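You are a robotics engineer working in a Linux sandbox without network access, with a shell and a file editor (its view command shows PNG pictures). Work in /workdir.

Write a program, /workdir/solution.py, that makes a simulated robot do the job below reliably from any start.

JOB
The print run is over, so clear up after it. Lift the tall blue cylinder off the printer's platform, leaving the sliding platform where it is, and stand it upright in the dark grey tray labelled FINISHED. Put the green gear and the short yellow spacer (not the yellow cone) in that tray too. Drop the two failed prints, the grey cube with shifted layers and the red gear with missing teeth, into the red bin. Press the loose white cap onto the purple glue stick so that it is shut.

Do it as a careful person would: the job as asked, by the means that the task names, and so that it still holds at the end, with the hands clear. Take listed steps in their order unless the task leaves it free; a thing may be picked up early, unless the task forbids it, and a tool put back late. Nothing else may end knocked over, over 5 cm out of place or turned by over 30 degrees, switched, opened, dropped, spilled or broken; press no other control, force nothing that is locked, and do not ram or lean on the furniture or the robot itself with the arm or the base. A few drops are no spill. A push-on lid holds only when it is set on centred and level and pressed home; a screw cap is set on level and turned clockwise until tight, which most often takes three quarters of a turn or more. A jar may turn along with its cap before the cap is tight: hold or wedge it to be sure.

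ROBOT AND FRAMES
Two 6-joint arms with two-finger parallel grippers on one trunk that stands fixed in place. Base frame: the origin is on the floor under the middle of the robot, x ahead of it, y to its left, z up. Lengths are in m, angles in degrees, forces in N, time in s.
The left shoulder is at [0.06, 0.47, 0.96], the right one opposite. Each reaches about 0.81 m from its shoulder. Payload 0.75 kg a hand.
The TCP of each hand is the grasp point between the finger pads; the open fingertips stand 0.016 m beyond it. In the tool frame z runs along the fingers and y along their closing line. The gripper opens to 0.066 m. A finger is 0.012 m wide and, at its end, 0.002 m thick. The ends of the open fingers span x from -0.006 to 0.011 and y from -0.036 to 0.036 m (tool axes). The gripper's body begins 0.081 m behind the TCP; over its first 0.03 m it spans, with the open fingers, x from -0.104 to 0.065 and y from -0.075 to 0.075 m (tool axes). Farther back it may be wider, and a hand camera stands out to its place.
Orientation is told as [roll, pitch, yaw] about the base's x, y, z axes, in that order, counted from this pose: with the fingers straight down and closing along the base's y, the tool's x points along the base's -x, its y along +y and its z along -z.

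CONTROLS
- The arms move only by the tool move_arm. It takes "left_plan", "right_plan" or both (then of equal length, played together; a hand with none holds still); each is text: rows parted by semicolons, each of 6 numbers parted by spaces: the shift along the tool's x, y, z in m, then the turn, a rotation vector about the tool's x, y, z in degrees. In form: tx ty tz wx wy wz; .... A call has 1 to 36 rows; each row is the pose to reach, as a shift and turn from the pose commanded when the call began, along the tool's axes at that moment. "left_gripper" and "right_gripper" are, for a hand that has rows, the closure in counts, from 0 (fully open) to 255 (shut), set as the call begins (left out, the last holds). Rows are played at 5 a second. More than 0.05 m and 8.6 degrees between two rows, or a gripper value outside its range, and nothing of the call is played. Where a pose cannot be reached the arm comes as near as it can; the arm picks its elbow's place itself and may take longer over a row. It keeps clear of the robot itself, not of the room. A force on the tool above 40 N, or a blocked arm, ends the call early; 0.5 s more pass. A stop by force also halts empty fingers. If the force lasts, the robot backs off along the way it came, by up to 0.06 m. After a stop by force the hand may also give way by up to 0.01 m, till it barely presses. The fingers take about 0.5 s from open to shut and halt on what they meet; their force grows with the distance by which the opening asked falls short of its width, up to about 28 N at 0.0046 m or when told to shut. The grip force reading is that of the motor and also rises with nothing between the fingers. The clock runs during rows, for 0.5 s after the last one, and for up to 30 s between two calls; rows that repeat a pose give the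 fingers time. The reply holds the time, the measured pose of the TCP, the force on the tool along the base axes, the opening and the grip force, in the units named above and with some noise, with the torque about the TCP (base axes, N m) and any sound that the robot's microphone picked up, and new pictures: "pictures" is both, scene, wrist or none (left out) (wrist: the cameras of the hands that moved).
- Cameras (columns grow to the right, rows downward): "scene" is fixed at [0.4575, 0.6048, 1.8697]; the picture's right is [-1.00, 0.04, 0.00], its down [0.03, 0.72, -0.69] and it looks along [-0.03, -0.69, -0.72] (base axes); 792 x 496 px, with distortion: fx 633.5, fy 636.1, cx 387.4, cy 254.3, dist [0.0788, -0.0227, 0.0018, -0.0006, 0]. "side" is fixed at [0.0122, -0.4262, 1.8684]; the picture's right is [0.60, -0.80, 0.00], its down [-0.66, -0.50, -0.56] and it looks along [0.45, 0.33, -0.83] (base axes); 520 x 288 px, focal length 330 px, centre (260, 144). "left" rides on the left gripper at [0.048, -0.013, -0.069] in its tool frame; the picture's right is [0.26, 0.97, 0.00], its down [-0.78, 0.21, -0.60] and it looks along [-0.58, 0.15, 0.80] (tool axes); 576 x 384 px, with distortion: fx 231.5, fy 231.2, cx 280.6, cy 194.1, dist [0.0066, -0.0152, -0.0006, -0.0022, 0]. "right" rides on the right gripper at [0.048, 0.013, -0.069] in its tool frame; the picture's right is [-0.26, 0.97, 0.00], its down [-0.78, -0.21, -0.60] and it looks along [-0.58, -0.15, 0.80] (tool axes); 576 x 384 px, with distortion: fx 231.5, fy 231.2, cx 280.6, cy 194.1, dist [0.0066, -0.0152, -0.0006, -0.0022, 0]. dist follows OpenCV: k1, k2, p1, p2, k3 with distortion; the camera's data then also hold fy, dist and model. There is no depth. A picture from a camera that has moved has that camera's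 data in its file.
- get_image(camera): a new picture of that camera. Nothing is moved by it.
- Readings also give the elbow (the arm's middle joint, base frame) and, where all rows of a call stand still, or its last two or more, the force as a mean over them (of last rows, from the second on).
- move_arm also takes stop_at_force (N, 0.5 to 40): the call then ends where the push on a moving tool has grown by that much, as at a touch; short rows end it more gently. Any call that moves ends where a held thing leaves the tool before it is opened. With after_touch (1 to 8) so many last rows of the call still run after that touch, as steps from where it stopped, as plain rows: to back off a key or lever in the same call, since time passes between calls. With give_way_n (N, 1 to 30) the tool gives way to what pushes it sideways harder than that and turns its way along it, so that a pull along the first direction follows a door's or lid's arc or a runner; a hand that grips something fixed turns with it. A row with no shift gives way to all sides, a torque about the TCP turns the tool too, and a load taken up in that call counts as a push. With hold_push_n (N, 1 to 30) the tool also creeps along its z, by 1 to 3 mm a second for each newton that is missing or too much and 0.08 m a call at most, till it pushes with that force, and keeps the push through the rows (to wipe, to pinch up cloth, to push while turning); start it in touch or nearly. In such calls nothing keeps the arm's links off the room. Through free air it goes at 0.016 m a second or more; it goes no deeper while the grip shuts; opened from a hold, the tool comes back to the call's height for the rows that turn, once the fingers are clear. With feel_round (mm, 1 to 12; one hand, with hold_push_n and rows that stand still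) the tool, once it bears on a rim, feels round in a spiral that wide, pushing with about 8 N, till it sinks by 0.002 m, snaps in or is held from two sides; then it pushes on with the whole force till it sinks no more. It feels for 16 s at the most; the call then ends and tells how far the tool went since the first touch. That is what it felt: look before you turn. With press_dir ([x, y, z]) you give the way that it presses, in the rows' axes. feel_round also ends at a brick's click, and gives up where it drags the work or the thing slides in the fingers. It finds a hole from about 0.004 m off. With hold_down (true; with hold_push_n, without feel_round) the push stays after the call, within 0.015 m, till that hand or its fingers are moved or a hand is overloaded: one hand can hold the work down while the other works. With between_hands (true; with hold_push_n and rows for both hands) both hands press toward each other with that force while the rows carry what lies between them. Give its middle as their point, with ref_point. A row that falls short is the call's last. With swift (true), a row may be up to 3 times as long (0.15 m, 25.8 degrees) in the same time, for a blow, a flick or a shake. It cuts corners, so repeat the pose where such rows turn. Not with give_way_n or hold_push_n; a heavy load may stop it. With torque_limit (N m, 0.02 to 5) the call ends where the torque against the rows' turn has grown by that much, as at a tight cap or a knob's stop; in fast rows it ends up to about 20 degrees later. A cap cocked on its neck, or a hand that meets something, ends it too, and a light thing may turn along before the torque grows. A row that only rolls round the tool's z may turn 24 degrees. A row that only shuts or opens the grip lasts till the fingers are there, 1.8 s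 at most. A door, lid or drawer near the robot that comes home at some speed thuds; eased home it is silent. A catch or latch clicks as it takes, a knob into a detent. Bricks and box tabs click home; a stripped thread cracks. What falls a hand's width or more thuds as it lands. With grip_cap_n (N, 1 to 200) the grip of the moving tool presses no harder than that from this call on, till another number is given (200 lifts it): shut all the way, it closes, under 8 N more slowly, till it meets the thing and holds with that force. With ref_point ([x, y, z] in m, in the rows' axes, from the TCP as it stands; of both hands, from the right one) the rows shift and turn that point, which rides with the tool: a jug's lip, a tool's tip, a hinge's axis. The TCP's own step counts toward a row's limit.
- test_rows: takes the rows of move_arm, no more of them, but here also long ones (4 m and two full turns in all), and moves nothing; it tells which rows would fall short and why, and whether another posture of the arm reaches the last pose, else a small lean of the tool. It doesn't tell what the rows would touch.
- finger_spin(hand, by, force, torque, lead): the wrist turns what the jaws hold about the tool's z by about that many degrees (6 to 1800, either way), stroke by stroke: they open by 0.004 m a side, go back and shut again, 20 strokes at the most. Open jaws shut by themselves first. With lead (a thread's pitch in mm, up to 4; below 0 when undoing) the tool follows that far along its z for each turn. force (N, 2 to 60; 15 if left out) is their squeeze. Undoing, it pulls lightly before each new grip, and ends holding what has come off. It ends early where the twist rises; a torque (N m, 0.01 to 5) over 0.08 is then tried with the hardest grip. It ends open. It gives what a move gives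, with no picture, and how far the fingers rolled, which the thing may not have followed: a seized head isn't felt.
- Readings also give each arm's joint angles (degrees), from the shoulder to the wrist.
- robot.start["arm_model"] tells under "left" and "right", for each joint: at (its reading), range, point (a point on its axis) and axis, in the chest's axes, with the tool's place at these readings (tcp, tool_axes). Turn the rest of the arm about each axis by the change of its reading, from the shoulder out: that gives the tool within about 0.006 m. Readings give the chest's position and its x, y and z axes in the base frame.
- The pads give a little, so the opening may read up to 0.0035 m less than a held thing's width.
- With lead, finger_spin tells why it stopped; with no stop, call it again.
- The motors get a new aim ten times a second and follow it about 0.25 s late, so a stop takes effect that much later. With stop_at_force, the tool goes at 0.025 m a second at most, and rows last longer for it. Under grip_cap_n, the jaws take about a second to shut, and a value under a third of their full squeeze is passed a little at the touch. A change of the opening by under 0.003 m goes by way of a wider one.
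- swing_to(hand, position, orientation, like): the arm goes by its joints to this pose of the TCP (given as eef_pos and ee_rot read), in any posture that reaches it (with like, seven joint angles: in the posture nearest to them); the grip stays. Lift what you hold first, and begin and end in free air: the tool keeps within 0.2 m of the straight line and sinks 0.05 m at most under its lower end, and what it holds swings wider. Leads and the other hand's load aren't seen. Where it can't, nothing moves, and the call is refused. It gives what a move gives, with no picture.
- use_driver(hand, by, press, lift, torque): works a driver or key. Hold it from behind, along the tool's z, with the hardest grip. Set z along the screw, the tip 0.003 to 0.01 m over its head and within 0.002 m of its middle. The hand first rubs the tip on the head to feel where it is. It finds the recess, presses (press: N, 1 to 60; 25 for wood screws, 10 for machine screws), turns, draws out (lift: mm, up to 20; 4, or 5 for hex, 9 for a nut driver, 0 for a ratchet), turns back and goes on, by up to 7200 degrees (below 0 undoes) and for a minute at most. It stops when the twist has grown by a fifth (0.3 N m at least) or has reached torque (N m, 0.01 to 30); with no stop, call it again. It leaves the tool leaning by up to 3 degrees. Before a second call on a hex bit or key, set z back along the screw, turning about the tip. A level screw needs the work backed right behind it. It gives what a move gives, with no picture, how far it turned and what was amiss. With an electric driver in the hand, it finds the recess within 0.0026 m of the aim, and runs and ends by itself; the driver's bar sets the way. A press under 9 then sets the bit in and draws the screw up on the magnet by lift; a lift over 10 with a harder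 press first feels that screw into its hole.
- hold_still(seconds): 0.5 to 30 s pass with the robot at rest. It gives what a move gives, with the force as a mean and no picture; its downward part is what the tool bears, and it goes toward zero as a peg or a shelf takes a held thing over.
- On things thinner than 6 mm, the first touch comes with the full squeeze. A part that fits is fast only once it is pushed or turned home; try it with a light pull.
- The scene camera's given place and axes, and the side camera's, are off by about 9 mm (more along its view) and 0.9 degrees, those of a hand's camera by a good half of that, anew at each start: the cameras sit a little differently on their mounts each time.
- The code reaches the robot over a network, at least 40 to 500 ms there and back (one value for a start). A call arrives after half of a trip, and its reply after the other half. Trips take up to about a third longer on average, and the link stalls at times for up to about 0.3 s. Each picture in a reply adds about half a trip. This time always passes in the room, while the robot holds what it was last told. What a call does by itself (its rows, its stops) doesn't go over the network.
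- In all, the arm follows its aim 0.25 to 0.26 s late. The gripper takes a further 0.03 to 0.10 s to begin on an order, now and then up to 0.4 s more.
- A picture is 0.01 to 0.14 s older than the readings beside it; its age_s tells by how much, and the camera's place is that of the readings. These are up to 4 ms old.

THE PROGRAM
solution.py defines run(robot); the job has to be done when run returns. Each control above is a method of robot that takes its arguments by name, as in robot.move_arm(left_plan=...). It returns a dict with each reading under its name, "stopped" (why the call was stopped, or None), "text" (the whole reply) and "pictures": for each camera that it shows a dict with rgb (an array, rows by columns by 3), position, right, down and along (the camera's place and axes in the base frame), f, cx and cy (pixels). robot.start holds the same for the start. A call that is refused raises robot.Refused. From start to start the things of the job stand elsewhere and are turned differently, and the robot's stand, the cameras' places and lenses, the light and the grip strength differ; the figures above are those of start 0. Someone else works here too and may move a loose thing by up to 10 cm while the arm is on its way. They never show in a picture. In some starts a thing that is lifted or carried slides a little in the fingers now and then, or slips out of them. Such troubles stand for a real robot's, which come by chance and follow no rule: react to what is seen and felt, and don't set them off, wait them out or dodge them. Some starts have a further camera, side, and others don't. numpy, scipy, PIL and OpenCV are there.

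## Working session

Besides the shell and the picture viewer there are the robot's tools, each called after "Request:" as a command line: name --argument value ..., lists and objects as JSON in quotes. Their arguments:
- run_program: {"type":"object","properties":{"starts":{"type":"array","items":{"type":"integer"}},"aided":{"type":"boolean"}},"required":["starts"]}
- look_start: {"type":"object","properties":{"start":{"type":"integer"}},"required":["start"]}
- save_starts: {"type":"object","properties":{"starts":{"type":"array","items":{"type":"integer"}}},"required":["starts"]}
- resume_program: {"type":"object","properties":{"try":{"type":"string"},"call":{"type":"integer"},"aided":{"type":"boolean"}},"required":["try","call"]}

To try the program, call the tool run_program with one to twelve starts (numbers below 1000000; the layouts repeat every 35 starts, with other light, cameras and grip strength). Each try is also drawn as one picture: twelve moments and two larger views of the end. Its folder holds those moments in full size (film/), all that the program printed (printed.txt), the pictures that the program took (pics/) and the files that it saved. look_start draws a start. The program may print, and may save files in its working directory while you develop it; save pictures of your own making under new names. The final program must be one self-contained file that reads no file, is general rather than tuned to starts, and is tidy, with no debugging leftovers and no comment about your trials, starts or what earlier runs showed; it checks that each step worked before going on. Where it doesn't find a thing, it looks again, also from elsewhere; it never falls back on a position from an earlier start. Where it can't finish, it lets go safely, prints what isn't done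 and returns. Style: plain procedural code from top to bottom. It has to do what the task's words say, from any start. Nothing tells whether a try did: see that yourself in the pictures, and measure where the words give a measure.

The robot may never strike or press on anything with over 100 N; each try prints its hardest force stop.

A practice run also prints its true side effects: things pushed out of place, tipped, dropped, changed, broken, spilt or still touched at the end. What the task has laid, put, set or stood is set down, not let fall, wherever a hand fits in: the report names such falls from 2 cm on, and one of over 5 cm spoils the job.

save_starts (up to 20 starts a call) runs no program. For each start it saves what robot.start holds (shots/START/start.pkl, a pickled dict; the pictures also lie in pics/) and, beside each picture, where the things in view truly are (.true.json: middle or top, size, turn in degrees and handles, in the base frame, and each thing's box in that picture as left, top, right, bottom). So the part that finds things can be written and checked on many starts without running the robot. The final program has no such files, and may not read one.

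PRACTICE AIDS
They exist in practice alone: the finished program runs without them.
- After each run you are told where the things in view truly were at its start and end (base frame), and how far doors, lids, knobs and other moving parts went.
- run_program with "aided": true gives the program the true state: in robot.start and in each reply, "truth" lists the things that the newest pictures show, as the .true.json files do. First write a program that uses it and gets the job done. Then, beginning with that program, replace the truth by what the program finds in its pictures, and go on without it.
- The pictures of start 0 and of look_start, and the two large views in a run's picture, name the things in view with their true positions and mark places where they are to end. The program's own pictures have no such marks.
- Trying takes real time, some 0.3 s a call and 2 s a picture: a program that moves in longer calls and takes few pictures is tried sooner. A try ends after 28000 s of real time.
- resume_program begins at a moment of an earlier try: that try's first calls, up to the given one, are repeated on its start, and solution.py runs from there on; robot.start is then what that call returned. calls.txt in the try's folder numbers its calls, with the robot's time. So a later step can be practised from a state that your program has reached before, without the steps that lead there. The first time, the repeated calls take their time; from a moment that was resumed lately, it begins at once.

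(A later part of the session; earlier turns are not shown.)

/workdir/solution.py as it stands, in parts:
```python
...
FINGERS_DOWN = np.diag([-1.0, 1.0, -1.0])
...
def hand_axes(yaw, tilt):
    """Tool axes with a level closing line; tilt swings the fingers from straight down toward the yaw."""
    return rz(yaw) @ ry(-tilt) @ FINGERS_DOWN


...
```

Request:
resume_program --try "031_start2019" --call 160 --aided true

```text
start 2019: the program ran to its end; ended at 291 s after 6 calls; force stops 0; side effects: none; picture: runs/032_start2019/film.png
truly, at the start (base frame, m): cylinder middle [0.669, -0.332, 1.113], turned 90.0 degrees; finished tray top [0.51, -0.35, 0.944], turned 90.0 degrees; cube with shifted layers middle [0.375, -0.21, 0.952], turned -166.0 degrees; reject bin middle [0.53, -0.09, 1.002], turned 90.0 degrees; gear with missing teeth middle [0.346, -0.115, 0.948], turned 47.0 degrees; gear middle [0.35, -0.342, 0.948], turned -161.0 degrees; spacer middle [0.372, -0.435, 0.952], turned 162.0 degrees; glue stick middle [0.466, 0.07, 0.982], turned -98.0 degrees; finished tray middle [0.51, -0.35, 0.957], turned 90.0 degrees; cone middle [0.633, 0.485, 0.971], turned 136.0 degrees; star knob middle [0.633, 0.585, 0.958], turned 116.0 degrees; sample tray middle [0.665, 0.535, 0.955], turned 87.0 degrees; print platform middle [0.689, -0.332, 1.036], slid to 0.0 (shut 0.0, open 0.16); gear middle [0.695, 0.485, 0.952], turned 162.0 degrees
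truly, at the end (base frame, m): cylinder middle [0.538, -0.3, 1.013], turned 97.0 degrees; finished tray top [0.51, -0.35, 0.944], turned 90.0 degrees; cube with shifted layers middle [0.547, -0.063, 0.956], turned -138.0 degrees; reject bin middle [0.53, -0.09, 1.002], turned 90.0 degrees; gear with missing teeth middle [0.462, -0.118, 0.952], turned 40.0 degrees; gear middle [0.491, -0.367, 0.952], turned 175.0 degrees; spacer middle [0.547, -0.393, 0.956], turned 170.0 degrees; glue stick middle [0.465, 0.071, 0.982], turned -98.0 degrees; glue stick cap middle [0.465, 0.071, 1.022], turned 99.0 degrees; finished tray middle [0.51, -0.35, 0.957], turned 90.0 degrees; gear with missing teeth middle [0.57, -0.099, 0.952], turned -96.0 degrees; printer stop key middle [0.71, -0.152, 1.112], slid to -0.0 (shut 0.0, open 0.003); printer heat key middle [0.71, -0.157, 1.078], slid to -0.0 (shut 0.0, open 0.003); printer print key middle [0.71, -0.1, 1.112], slid to -0.0 (shut 0.0, open 0.003); cone middle [0.633, 0.485, 0.971], turned 136.0 degrees; printer park key middle [0.71, -0.126, 1.078], slid to -0.0 (shut 0.0, open 0.003)
truly, parts that move: print platform slides from 0 (shut) to 160 (open) mm: 0 at the start, 0 to 0 on the way, -0 at the end; printer stop key slides from 0 (shut) to 3 (open) mm: -0 at the start, -0 to -0 on the way, -0 at the end; printer heat key slides from 0 (shut) to 3 (open) mm: -0 at the start, -0 to -0 on the way, -0 at the end; printer print key slides from 0 (shut) to 3 (open) mm: -0 at the start, -0 to -0 on the way, -0 at the end; printer home key slides from 0 (shut) to 3 (open) mm: -0 at the start, -0 to -0 on the way, -0 at the end; printer park key slides from 0 (shut) to 3 (open) mm: -0 at the start, -0 to -0 on the way, -0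 at the end; print head slides from -5 (shut) to 125 (open) mm: -0 at the start, -0 to -0 on the way, -0 at the end; filament feed lever turns from 0 (shut) to 60 (open) degrees: -0 at the start, -0 to -0 on the way, -0 at the end
refused [0.46, -0.09, 1.17] [0, 0, 20]
refused [0.52, -0.09, 1.17] [0, 0, 20]
refused [0.5, -0.09, 1.17] [0, 0, 80]
bin [0.53, -0.09, 1.002] [('cube with shifted layers', (0.547, -0.063, 0.956)), ('gear with missing teeth', (0.462, -0.118, 0.952)), ('glue stick', (0.465, 0.071, 0.982)), ('glue stick cap', (0.465, 0.071, 1.022)), ('gear with missing teeth', (0.57, -0.099, 0.952))]
```

Request:
resume_program --try "031_start2020" --call 182 --aided true

```text
start 2020: the program ran to its end; ended at 328 s after 6 calls; force stops 0; side effects: none; picture: runs/033_start2020/film.png
truly, at the start (base frame, m): cylinder middle [0.669, -0.382, 1.113], turned 90.0 degrees; finished tray top [0.51, -0.4, 0.944], turned 90.0 degrees; cube with shifted layers middle [0.348, -0.271, 0.952], turned 37.0 degrees; reject bin middle [0.53, -0.14, 1.002], turned 90.0 degrees; gear with missing teeth middle [0.352, -0.183, 0.948], turned -5.0 degrees; gear middle [0.373, -0.35, 0.948], turned 24.0 degrees; spacer middle [0.375, -0.529, 0.952], turned 153.0 degrees; glue stick middle [0.559, 0.028, 0.982], turned 118.0 degrees; finished tray middle [0.51, -0.4, 0.957], turned 90.0 degrees; cone middle [0.633, 0.435, 0.971], turned 136.0 degrees; star knob middle [0.633, 0.535, 0.958], turned 116.0 degrees; print platform middle [0.689, -0.382, 1.036], slid to 0.0 (shut 0.0, open 0.16); sample tray middle [0.665, 0.485, 0.955], turned 87.0 degrees; gear middle [0.695, 0.435, 0.952], turned 162.0 degrees; test cube middle [0.695, 0.535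, 0.956], turned 163.0 degrees
truly, at the end (base frame, m): cylinder middle [0.541, -0.35, 1.013], turned 98.0 degrees; finished tray top [0.51, -0.4, 0.944], turned 90.0 degrees; cube with shifted layers middle [0.527, -0.106, 0.957], turned 113.0 degrees; reject bin middle [0.53, -0.14, 1.002], turned 90.0 degrees; gear with missing teeth middle [0.461, -0.165, 0.952], turned -12.0 degrees; gear middle [0.489, -0.417, 0.952], turned 11.0 degrees; spacer middle [0.547, -0.434, 0.956], turned 173.0 degrees; glue stick middle [0.562, 0.027, 0.982], turned 117.0 degrees; cube with shifted layers middle [0.491, -0.12, 0.956], turned -178.0 degrees; finished tray middle [0.51, -0.4, 0.957], turned 90.0 degrees; gear with missing teeth middle [0.57, -0.149, 0.952], turned -96.0 degrees; printer stop key middle [0.71, -0.202, 1.112], slid to -0.0 (shut 0.0, open 0.003); glue stick cap middle [0.562, 0.027, 1.022], turned 108.0 degrees; printer heat key middle [0.71, -0.207, 1.078], slid to -0.0 (shut 0.0, open 0.003); printer print key middle [0.71, -0.15, 1.112], slid to -0.0 (shut 0.0, open 0.003); printer park key middle [0.71, -0.176, 1.078], slid to -0.0 (shut 0.0, open 0.003)
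truly, parts that move: print platform slides from 0 (shut) to 160 (open) mm: 0 at the start, 0 to 0 on the way, 0 at the end; printer stop key slides from 0 (shut) to 3 (open) mm: -0 at the start, -0 to -0 on the way, -0 at the end; printer print key slides from 0 (shut) to 3 (open) mm: -0 at the start, -0 to -0 on the way, -0 at the end; printer home key slides from 0 (shut) to 3 (open) mm: -0 at the start, -0 to -0 on the way, -0 at the end; upright cable chain slides from -2 (shut) to 168 (open) mm: 0.2 at the start, 0.2 to 0.3 on the way, 0.3 at the end; print head slides from -5 (shut) to 125 (open) mm: -0 at the start, -0 to -0 on the way, -0 at the end; printer heat key slides from 0 (shut) to 3 (open) mm: -0 at the start, -0 to -0 on the way, -0 at the end; filament feed lever turns from 0 (shut) to 60 (open) degrees: -0 at the start, -0 to -0 on the way, -0 at the end
refused [0.46, -0.14, 1.17] [0, 0, 20]
refused [0.52, -0.14, 1.17] [0, 0, 20]
refused [0.5, -0.14, 1.17] [0, 0, 80]
bin [0.53, -0.14, 1.002] [('cube with shifted layers', (0.527, -0.106, 0.957)), ('gear with missing teeth', (0.461, -0.165, 0.952)), ('glue stick', (0.562, 0.027, 0.982)), ('cube with shifted layers', (0.491, -0.12, 0.956)), ('gear with missing teeth', (0.57, -0.149, 0.952)), ('glue stick cap', (0.562, 0.027, 1.022))]
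```

Request:
resume_program --try "031_start2022" --call 139 --aided true

```text
start 2022: the program ran to its end; ended at 217 s after 5 calls; force stops 0; side effects: none; picture: runs/034_start2022/film.png
truly, at the start (base frame, m): cylinder middle [0.619, -0.182, 1.113], turned 90.0 degrees; finished tray top [0.434, -0.26, 0.944], turned -92.0 degrees; cube with shifted layers middle [0.429, -0.071, 0.952], turned 139.0 degrees; reject bin middle [0.48, 0.06, 1.002], turned 90.0 degrees; gear with missing teeth middle [0.302, 0.035, 0.948], turned -34.0 degrees; gear middle [0.292, -0.116, 0.948], turned -149.0 degrees; spacer middle [0.315, -0.203, 0.952], turned 26.0 degrees; glue stick middle [0.406, 0.371, 0.982], turned 127.0 degrees; finished tray middle [0.434, -0.26, 0.957], turned -92.0 degrees; bench scale tare button middle [0.564, 0.39, 0.959], slid to -0.0 (shut 0.0, open 0.002); glue stick cap middle [0.34, 0.16, 0.954], turned 90.0 degrees; cone middle [0.583, 0.635, 0.971], turned 136.0 degrees; bench scale middle [0.65, 0.445, 0.949], turned -90.0 degrees; gear middle [0.645, 0.635, 0.952], turned 162.0 degrees; sample tray middle [0.615, 0.685, 0.955], turned 87.0 degrees; star knob middle [0.583, 0.735, 0.958], turned 116.0 degrees
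truly, at the end (base frame, m): cylinder middle [0.456, -0.208, 1.013], turned 101.0 degrees; finished tray top [0.433, -0.26, 0.944], turned -92.0 degrees; cube with shifted layers middle [0.476, 0.076, 0.957], turned 32.0 degrees; reject bin middle [0.48, 0.06, 1.002], turned 90.0 degrees; gear middle [0.41, -0.277, 0.952], turned 153.0 degrees; spacer middle [0.468, -0.294, 0.956], turned 15.0 degrees; glue stick middle [0.406, 0.37, 0.982], turned 129.0 degrees; glue stick cap middle [0.406, 0.37, 1.022], turned 124.0 degrees; finished tray middle [0.433, -0.26, 0.957], turned -92.0 degrees; bench scale tare button middle [0.564, 0.39, 0.959], slid to -0.0 (shut 0.0, open 0.002); cone middle [0.583, 0.635, 0.971], turned 136.0 degrees; bench scale middle [0.65, 0.445, 0.949], turned -90.0 degrees; gear middle [0.645, 0.635, 0.952], turned 162.0 degrees; sample tray middle [0.615, 0.685, 0.955], turned 87.0 degrees; star knob middle [0.583, 0.735, 0.958], turned 116.0 degrees
truly, parts that move: bench scale tare button slides from 0 (shut) to 2 (open) mm: -0 at the start, -0 to -0 on the way, -0 at the end; printer print key slides from 0 (shut) to 3 (open) mm: -0 at the start, -0 to -0 on the way, -0 at the end; printer home key slides from 0 (shut) to 3 (open) mm: -0 at the start, -0 to -0 on the way, -0 at the end; printer park key slides from 0 (shut) to 3 (open) mm: -0 at the start, -0 to -0 on the way, -0 at the end; printer stop key slides from 0 (shut) to 3 (open) mm: -0 at the start, -0 to -0 on the way, -0 at the end; printer power switch turns from -12 (shut) to 12 (open) degrees: 12 at the start, 12 to 12 on the way, 12 at the end; print platform slides from 0 (shut) to 160 (open) mm: 0 at the start, 0 to 0 on the way, 0 at the end; printer heat key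 slides from 0 (shut) to 3 (open) mm: -0 at the start, -0 to -0 on the way, -0 at the end
refused [0.33, -0.04000000000000001, 1.2] [0, -10, 0]
refused [0.41, 0.06, 1.17] [0, 0, 20]
refused [0.47, 0.06, 1.17] [0, 0, 20]
refused [0.44999999999999996, 0.06, 1.17] [0, 0, 80]
bin [0.48, 0.06, 1.002] []
```

Request:
resume_program --try "031_start2023" --call 161 --aided true

```text
start 2023: the program ran to its end; ended at 248 s after 6 calls; force stops 0; side effects: none; picture: runs/035_start2023/film.png
truly, at the start (base frame, m): cylinder middle [0.669, -0.332, 1.113], turned 90.0 degrees; finished tray top [0.51, -0.35, 0.944], turned 90.0 degrees; cube with shifted layers middle [0.369, -0.169, 0.952], turned -15.0 degrees; reject bin middle [0.53, -0.09, 1.002], turned 90.0 degrees; gear with missing teeth middle [0.36, -0.068, 0.948], turned -7.0 degrees; gear middle [0.362, -0.321, 0.948], turned 112.0 degrees; spacer middle [0.338, -0.48, 0.952], turned 103.0 degrees; glue stick middle [0.478, 0.129, 0.982], turned -29.0 degrees; finished tray middle [0.51, -0.35, 0.957], turned 90.0 degrees; cone middle [0.633, 0.485, 0.971], turned 136.0 degrees; star knob middle [0.633, 0.585, 0.958], turned 116.0 degrees; sample tray middle [0.665, 0.535, 0.955], turned 87.0 degrees; print platform middle [0.689, -0.332, 1.036], slid to 0.0 (shut 0.0, open 0.16); bench scale tare button middle [0.614, 0.24, 0.959], slid to -0.0 (shut 0.0, open 0.002); gear middle [0.695, 0.485, 0.952], turned 162.0 degrees
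truly, at the end (base frame, m): cylinder middle [0.532, -0.299, 1.013], turned 97.0 degrees; finished tray top [0.51, -0.349, 0.944], turned 90.0 degrees; cube with shifted layers middle [0.589, -0.058, 0.957], turned 107.0 degrees; reject bin middle [0.53, -0.09, 1.002], turned 90.0 degrees; gear middle [0.496, -0.367, 0.952], turned 101.0 degrees; spacer middle [0.546, -0.392, 0.956], turned 108.0 degrees; glue stick middle [0.475, 0.132, 0.982], turned -29.0 degrees; finished tray middle [0.51, -0.349, 0.957], turned 90.0 degrees; gear with missing teeth middle [0.569, -0.102, 0.952], turned -98.0 degrees; glue stick cap middle [0.475, 0.132, 1.022], turned 105.0 degrees; printer stop key middle [0.71, -0.152, 1.112], slid to -0.0 (shut 0.0, open 0.003); printer print key middle [0.71, -0.1, 1.112], slid to -0.0 (shut 0.0, open 0.003); printer heat key middle [0.71, -0.157, 1.078], slid to -0.0 (shut 0.0, open 0.003); cone middle [0.633, 0.485, 0.971], turned 136.0 degrees; printer park key middle [0.71, -0.126, 1.078], slid to -0.0 (shut 0.0, open 0.003); printer home key middle [0.71, -0.095, 1.078], slid to -0.0 (shut 0.0, open 0.003)
truly, parts that move: print platform slides from 0 (shut) to 160 (open) mm: 0 at the start, 0 to 0 on the way, 0 at the end; bench scale tare button slides from 0 (shut) to 2 (open) mm: -0 at the start, -0 to -0 on the way, -0 at the end; printer stop key slides from 0 (shut) to 3 (open) mm: -0 at the start, -0 to -0 on the way, -0 at the end; printer heat key slides from 0 (shut) to 3 (open) mm: -0 at the start, -0 to -0 on the way, -0 at the end; printer print key slides from 0 (shut) to 3 (open) mm: -0 at the start, -0 to -0 on the way, -0 at the end; printer home key slides from 0 (shut) to 3 (open) mm: -0 at the start, -0 to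 -0 on the way, -0 at the end; printer park key slides from 0 (shut) to 3 (open) mm: -0 at the start, -0 to -0 on the way, -0 at the end; upright cable chain slides from -2 (shut) to 168 (open) mm: 0.2 at the start, 0.2 to 0.3 on the way, 0.3 at the end
refused [0.46, -0.09, 1.17] [0, 0, 20]
refused [0.52, -0.09, 1.17] [0, 0, 20]
refused [0.5, -0.09, 1.17] [0, 0, 80]
bin [0.53, -0.09, 1.002] [('cube with shifted layers', (0.589, -0.058, 0.957)), ('glue stick', (0.475, 0.132, 0.982)), ('gear with missing teeth', (0.569, -0.102, 0.952)), ('glue stick cap', (0.475, 0.132, 1.022))]
```

```bash
cd /workdir && cp old/final_v2.py solution.py && cmp solution.py old/final_v2.py && echo restored
```

```text
restored
```

```bash
cd /workdir && grep -n "^def " solution.py | head -120; grep -n "^def hand_axes" -A14 solution.py; grep -n "swing_to" -B12 -A6 solution.py | head -70
```

```text
22:def turn(vector):
27:def turn_vector(matrix):
31:def rz(angle):
35:def ry(angle):
39:def aligning(vector, direction):
46:def bearing(vector):
50:def lean(thing):
55:def placed(thing, points):
60:def relative(frame, points):
65:def nudged(thing, change):
69:def ramp(value, halfway, width):
74:def grid(*ranges):
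81:def lathe(*profile):
87:def slab(length, width, heights, corner=0.0, shift=(0.0, 0.0)):
95:def gear(colour):
131:def middle(thing):
135:def corners(thing):
139:def within(box, point, margin=0.0):
145:def prisms(thing):
165:def prism_distances(points, rows):
190:def lens(picture):
195:def project(view, points):
208:def sample(image, uv):
214:def masked(view, point_sets):
225:def table_white(view, rgb, before):
239:def colour_map(view, colour):
256:def inside(hull, uv):
263:def outline(view, thing, most=70):
297:def showing(view, thing):
306:def edge_profiles(view, uv, normals, colours, reach):
325:def find_edges(view, thing, reach):
346:def edge_slopes(view, points, normals):
352:def pixel_radius(view, thing):
356:def vote(view, thing, slack):
380:def refine(view, thing, slack, expected):
406:def plain_likeness(view, thing):
435:def likeness(view, thing):
446:def seeds(view, name, low, high, level):
468:def fit_from(view, start, slack, yaws=(0,)):
499:def shoulder(side):
503:def hand_axes(yaw, tilt):
508:def tilt_of(tool):
512:def chain(side, angles):
524:def posture(side, tool):
540:def solve(side, tool, seed, errors=0.0, straight=False):
556:def offsets(cell, side):
561:def tool_pose(cell, side):
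565:def held_pose(cell, side):
571:def angles_for(cell, side, tool, seed=None):
581:def fade(cell, side, turned):
590:def read(cell, reply):
602:def expected_lag(cell, side, angles, ways):
609:def swing(cell, side, aim):
620:def play(cell, side, aims, **options):
643:def follow(cell, side, path, pace=0.04, learn=True, **options):
663:def line(cell, side, start, goal):
673:def slide(cell, side, goal, tolerance=None, **options):
684:def set_gap(cell, side, gap):
696:def finger_corners(gap):
703:def find_mount(pictures, side):
738:def aimed(cell, view):
753:def arm_outlines(cell, side):
764:def make_view(cell, camera, picture):
783:def leverage(arm):
790:def surprise(fit, expected):
795:def sight_slopes(view, thing):
802:def absorb(cell, view, fit):
824:def boxes(cell):
828:def resting_level(cell, name, at):
838:def believe(cell, thing, doubt=0.1, trust=0.0):
847:def adopt(cell, view, fit):
857:def prism_corners(row):
862:def unhidden(cell, view, thing):
874:def slack_in(cell, view, thing):
884:def candidates(cell, view, name, area, level, most=5):
899:def home_area(name):
904:def track(cell, view, name, wanted=False):
936:def top_support(view, thing):
943:def measure_load(cell, side, view):
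967:def observe(cell, camera, picture, wanted=None):
982:def glance(cell, wanted=None):
991:def look(cell, side, wanted=None):
1002:def set_up(robot):
1035:def backed(tool, distance):
1039:def raised(tool, height):
1043:def difference(first, second):
1048:def hand_balls(gap, load=None):
1064:def obstacles(cell, without=()):
1078:def room(tools, balls, rows):
1087:def best_option(side, options, balls, rows, enough=ENOUGH_ROOM):
1105:def opening(name):
1109:def loose_gap(name):
1114:def yaws_toward(side, point, tilt, step=15):
1120:def way_in(tool):
1125:def choose_grip(cell, side, thing, tilt, cramped):
1140:def as_load(tool, thing):
1149:def upright_at(load, point, axes):
1155:def sighting(tool, height):
1161:def way_out(tool, goal):
1172:def to_shoulder(point):
1177:def goal_spots(cell, name, goal):
1202:def choose_release(cell, side, load, goal, earlier=None):
1221:def choose_transfer(cell, name, goal, cramped):
1239:def choose_plan(cell, name, tries):
1250:def lifted(cell, side, angles, height):
1261:def travel(cell, side, goal):
1280:def choose_viewpoint(cell, side, point, distance, turned=0):
1298:def rest_pose(side):
1302:def park(cell, side):
1308:def take_turn(cell, side):
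1314:def survey(cell, side, stations):
1323:def get_bearings(cell):
1338:def inspect(cell, name, point, distance=0.15, turned=0):
1353:def confirm(cell, name):
1359:def hints(cell, name, least):
1370:def comb(cell, name, places):
1382:def search(cell, name):
1388:def holds(cell, side, name):
1393:def still_held(cell, side):
1402:def close_in(cell, name, plan):
503:def hand_axes(yaw, tilt):
504-    """Tool axes with a level closing line; tilt swings the fingers from straight down toward the yaw."""
505-    return rz(yaw) @ ry(-tilt) @ FINGERS_DOWN
506-
507-
508-def tilt_of(tool):
509-    return 180 - lean(tool)
510-
511-
512-def chain(side, angles):
513-    """The tool's pose for these joint angles, with the joints' places and the tool's motion per degree."""
514-    at, axes, joints, lines = shoulder(side), np.eye(3), [], []
515-    for (step, axis), angle in zip(LINKS, angles):
516-        at = at + axes @ step
517-        axes = axes @ turn(angle * np.eye(3)[axis])
602-def expected_lag(cell, side, angles, ways):
603-    """Reading minus command at each joint, after it has turned the given way (0 up, 1 down)."""
604-    reach = np.linalg.norm((chain(side, angles)["at"] - shoulder(side))[:2])
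605-    lags = np.array([[-0.1, 0.15, -0.05, -0.2, -0.2, -0.1], [0.1, 4.2 * reach, 0.65, 0.2, 0.55, 0.1]])
606-    return (lags + cell[side]["learnt"])[ways, range(6)]
607-
608-
609-def swing(cell, side, aim):
610-    """Sets the commanded pose outright, so that later rows count from a known pose."""
611-    tool = chain(side, aim)
612-    angles = Rotation.from_matrix(tool["turn"] @ FINGERS_DOWN).as_euler("xyz", degrees=True)
613-    try:
614:        read(cell, cell["robot"].swing_to(hand=side, position=tool["at"].tolist(), orientation=angles.tolist()))
615-        cell[side]["aim"] = aim
616-    except cell["robot"].Refused:
617-        cell[side]["aim"] = cell[side]["angles"]
618-
619-
620-def play(cell, side, aims, **options):
```

```bash
cd /workdir && cp old/final_v2.py solution.py && cat >> solution.py <<'EOF'


def run(robot):
    t=robot.get_image(camera="scene")["truth"]
    b=next(x["centre"] for x in t if x["name"]=="reject bin")
    seen={}
    side="right" if b[1]<0 else "left"
    s=1 if side=="right" else -1
    def go(p,yaw,tilt):
        o=Rotation.from_matrix(hand_axes(yaw,tilt)@FINGERS_DOWN).as_euler("xyz",degrees=True).tolist()
        try:
            robot.swing_to(hand=side,position=p,orientation=o)
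        except robot.Refused as e:
            print("refused",p,yaw,tilt); return
        r=robot.get_image(camera=side)
        for x in r["truth"]:
            if x["name"] in("cube with shifted layers","gear with missing teeth"): seen[x["name"],tuple(np.round(x["centre"],3).tolist())]=1
    go([0.33,b[1]-0.1*s,1.2],0,10)
    go([b[0]-0.08,b[1]-0.04*s,1.17],40*s,25)
    go([b[0]-0.06,b[1]-0.08*s,1.15],165*s,-30)
    go([b[0]-0.06,b[1]-0.02*s,1.15],165*s,-30)
    print("bin",b,list(seen))
EOF
```

```text
(no output)
```

Request:
resume_program --try "031_start2023" --call 161 --aided true

```text
start 2023: the program ran to its end; ended at 252 s after 8 calls; force stops 0; side effects: none; picture: runs/036_start2023/film.png
truly, at the start (base frame, m): cylinder middle [0.669, -0.332, 1.113], turned 90.0 degrees; finished tray top [0.51, -0.35, 0.944], turned 90.0 degrees; cube with shifted layers middle [0.369, -0.169, 0.952], turned -15.0 degrees; reject bin middle [0.53, -0.09, 1.002], turned 90.0 degrees; gear with missing teeth middle [0.36, -0.068, 0.948], turned -7.0 degrees; gear middle [0.362, -0.321, 0.948], turned 112.0 degrees; spacer middle [0.338, -0.48, 0.952], turned 103.0 degrees; glue stick middle [0.478, 0.129, 0.982], turned -29.0 degrees; finished tray middle [0.51, -0.35, 0.957], turned 90.0 degrees; cone middle [0.633, 0.485, 0.971], turned 136.0 degrees; star knob middle [0.633, 0.585, 0.958], turned 116.0 degrees; sample tray middle [0.665, 0.535, 0.955], turned 87.0 degrees; print platform middle [0.689, -0.332, 1.036], slid to 0.0 (shut 0.0, open 0.16); bench scale tare button middle [0.614, 0.24, 0.959], slid to -0.0 (shut 0.0, open 0.002); gear middle [0.695, 0.485, 0.952], turned 162.0 degrees
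truly, at the end (base frame, m): cylinder middle [0.532, -0.299, 1.013], turned 97.0 degrees; finished tray top [0.51, -0.349, 0.944], turned 90.0 degrees; cube with shifted layers middle [0.589, -0.058, 0.957], turned 107.0 degrees; reject bin middle [0.53, -0.09, 1.002], turned 90.0 degrees; gear with missing teeth middle [0.46, -0.116, 0.952], turned -4.0 degrees; gear middle [0.496, -0.367, 0.952], turned 101.0 degrees; spacer middle [0.546, -0.392, 0.956], turned 108.0 degrees; glue stick middle [0.475, 0.132, 0.982], turned -29.0 degrees; cube with shifted layers middle [0.496, -0.066, 0.956], turned -179.0 degrees; gear with missing teeth middle [0.569, -0.102, 0.952], turned -98.0 degrees; printer stop key middle [0.71, -0.152, 1.112], slid to -0.0 (shut 0.0, open 0.003); printer heat key middle [0.71, -0.157, 1.078], slid to -0.0 (shut 0.0, open 0.003); printer print key middle [0.71, -0.1, 1.112], slid to -0.0 (shut 0.0, open 0.003); printer park key middle [0.71, -0.126, 1.078], slid to -0.0 (shut 0.0, open 0.003); printer home key middle [0.71, -0.095, 1.078], slid to -0.0 (shut 0.0, open 0.003); finished tray middle [0.51, -0.349, 0.957], turned 90.0 degrees
truly, parts that move: print platform slides from 0 (shut) to 160 (open) mm: 0 at the start, 0 to 0 on the way, 0 at the end; bench scale tare button slides from 0 (shut) to 2 (open) mm: -0 at the start, -0 to -0 on the way, -0 at the end; printer stop key slides from 0 (shut) to 3 (open) mm: -0 at the start, -0 to -0 on the way, -0 at the end; printer print key slides from 0 (shut) to 3 (open) mm: -0 at the start, -0 to -0 on the way, -0 at the end; printer heat key slides from 0 (shut) to 3 (open) mm: -0 at the start, -0 to -0 on the way, -0 at the end; printer park key slides from 0 (shut) to 3 (open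) mm: -0 at the start, -0 to -0 on the way, -0 at the end; printer home key slides from 0 (shut) to 3 (open) mm: -0 at the start, -0 to -0 on the way, -0 at the end; printer power switch turns from -12 (shut) to 12 (open) degrees: 12 at the start, 12 to 12 on the way, 12 at the end
refused [0.47000000000000003, -0.11, 1.15] 165 -30
bin [0.53, -0.09, 1.002] [('cube with shifted layers', (0.589, -0.058, 0.957)), ('gear with missing teeth', (0.569, -0.102, 0.952)), ('gear with missing teeth', (0.46, -0.116, 0.952)), ('cube with shifted layers', (0.496, -0.066, 0.956))]
```

Request:
resume_program --try "031_start2022" --call 139 --aided true

```text
start 2022: the program ran to its end; ended at 223 s after 8 calls; force stops 0; side effects: none; picture: runs/037_start2022/film.png
truly, at the start (base frame, m): cylinder middle [0.619, -0.182, 1.113], turned 90.0 degrees; finished tray top [0.434, -0.26, 0.944], turned -92.0 degrees; cube with shifted layers middle [0.429, -0.071, 0.952], turned 139.0 degrees; reject bin middle [0.48, 0.06, 1.002], turned 90.0 degrees; gear with missing teeth middle [0.302, 0.035, 0.948], turned -34.0 degrees; gear middle [0.292, -0.116, 0.948], turned -149.0 degrees; spacer middle [0.315, -0.203, 0.952], turned 26.0 degrees; glue stick middle [0.406, 0.371, 0.982], turned 127.0 degrees; finished tray middle [0.434, -0.26, 0.957], turned -92.0 degrees; bench scale tare button middle [0.564, 0.39, 0.959], slid to -0.0 (shut 0.0, open 0.002); glue stick cap middle [0.34, 0.16, 0.954], turned 90.0 degrees; cone middle [0.583, 0.635, 0.971], turned 136.0 degrees; bench scale middle [0.65, 0.445, 0.949], turned -90.0 degrees; gear middle [0.645, 0.635, 0.952], turned 162.0 degrees; sample tray middle [0.615, 0.685, 0.955], turned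 87.0 degrees; star knob middle [0.583, 0.735, 0.958], turned 116.0 degrees
truly, at the end (base frame, m): cylinder middle [0.456, -0.208, 1.013], turned 101.0 degrees; finished tray top [0.433, -0.26, 0.944], turned -92.0 degrees; cube with shifted layers middle [0.476, 0.076, 0.957], turned 32.0 degrees; reject bin middle [0.48, 0.06, 1.002], turned 90.0 degrees; gear with missing teeth middle [0.416, 0.033, 0.952], turned -31.0 degrees; gear middle [0.41, -0.277, 0.952], turned 153.0 degrees; spacer middle [0.468, -0.294, 0.956], turned 15.0 degrees; glue stick middle [0.406, 0.37, 0.982], turned 129.0 degrees; cube with shifted layers middle [0.439, 0.087, 0.956], turned 166.0 degrees; gear with missing teeth middle [0.522, 0.049, 0.952], turned -95.0 degrees; glue stick cap middle [0.406, 0.37, 1.022], turned 124.0 degrees; printer print key middle [0.66, 0.05, 1.112], slid to -0.0 (shut 0.0, open 0.003); printer home key middle [0.66, 0.055, 1.078], slid to -0.0 (shut 0.0, open 0.003); printer park key middle [0.66, 0.024, 1.078], slid to -0.0 (shut 0.0, open 0.003); printer stop key middle [0.66, -0.002, 1.112], slid to -0.0 (shut 0.0, open 0.003); printer heat key middle [0.66, -0.007, 1.078], slid to -0.0 (shut 0.0, open 0.003)
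truly, parts that move: bench scale tare button slides from 0 (shut) to 2 (open) mm: -0 at the start, -0 to -0 on the way, -0 at the end; printer print key slides from 0 (shut) to 3 (open) mm: -0 at the start, -0 to -0 on the way, -0 at the end; printer home key slides from 0 (shut) to 3 (open) mm: -0 at the start, -0 to -0 on the way, -0 at the end; printer park key slides from 0 (shut) to 3 (open) mm: -0 at the start, -0 to -0 on the way, -0 at the end; printer stop key slides from 0 (shut) to 3 (open) mm: -0 at the start, -0 to -0 on the way, -0 at the end; printer heat key slides from 0 (shut) to 3 (open) mm: -0 at the start, -0 to -0 on the way, -0 at the end; printer power switch turns from -12 (shut) to 12 (open) degrees: 12 at the start, 12 to 12 on the way, 12 at the end
refused [0.42, 0.08, 1.15] -165 -30
bin [0.48, 0.06, 1.002] [('cube with shifted layers', (0.476, 0.076, 0.957)), ('gear with missing teeth', (0.416, 0.033, 0.952)), ('cube with shifted layers', (0.439, 0.087, 0.956)), ('gear with missing teeth', (0.522, 0.049, 0.952))]
```

```bash
cd /workdir && tail -25 solution.py > exp/peek3_tail.py; cp old/final_v2.py solution.py && cmp solution.py old/final_v2.py && echo restored
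```

```text
restored
```

```bash
cd /workdir && cmp solution.py old/final_v2.py && echo "final in place"; python3 -c "print([(n,n%35) for n in (4000,4035,4004,4007,3994,3995,3996,3998,4002,4006,4009,4011)])"
```

```text
final in place
[(4000, 10), (4035, 10), (4004, 14), (4007, 17), (3994, 4), (3995, 5), (3996, 6), (3998, 8), (4002, 12), (4006, 16), (4009, 19), (4011, 21)]
```

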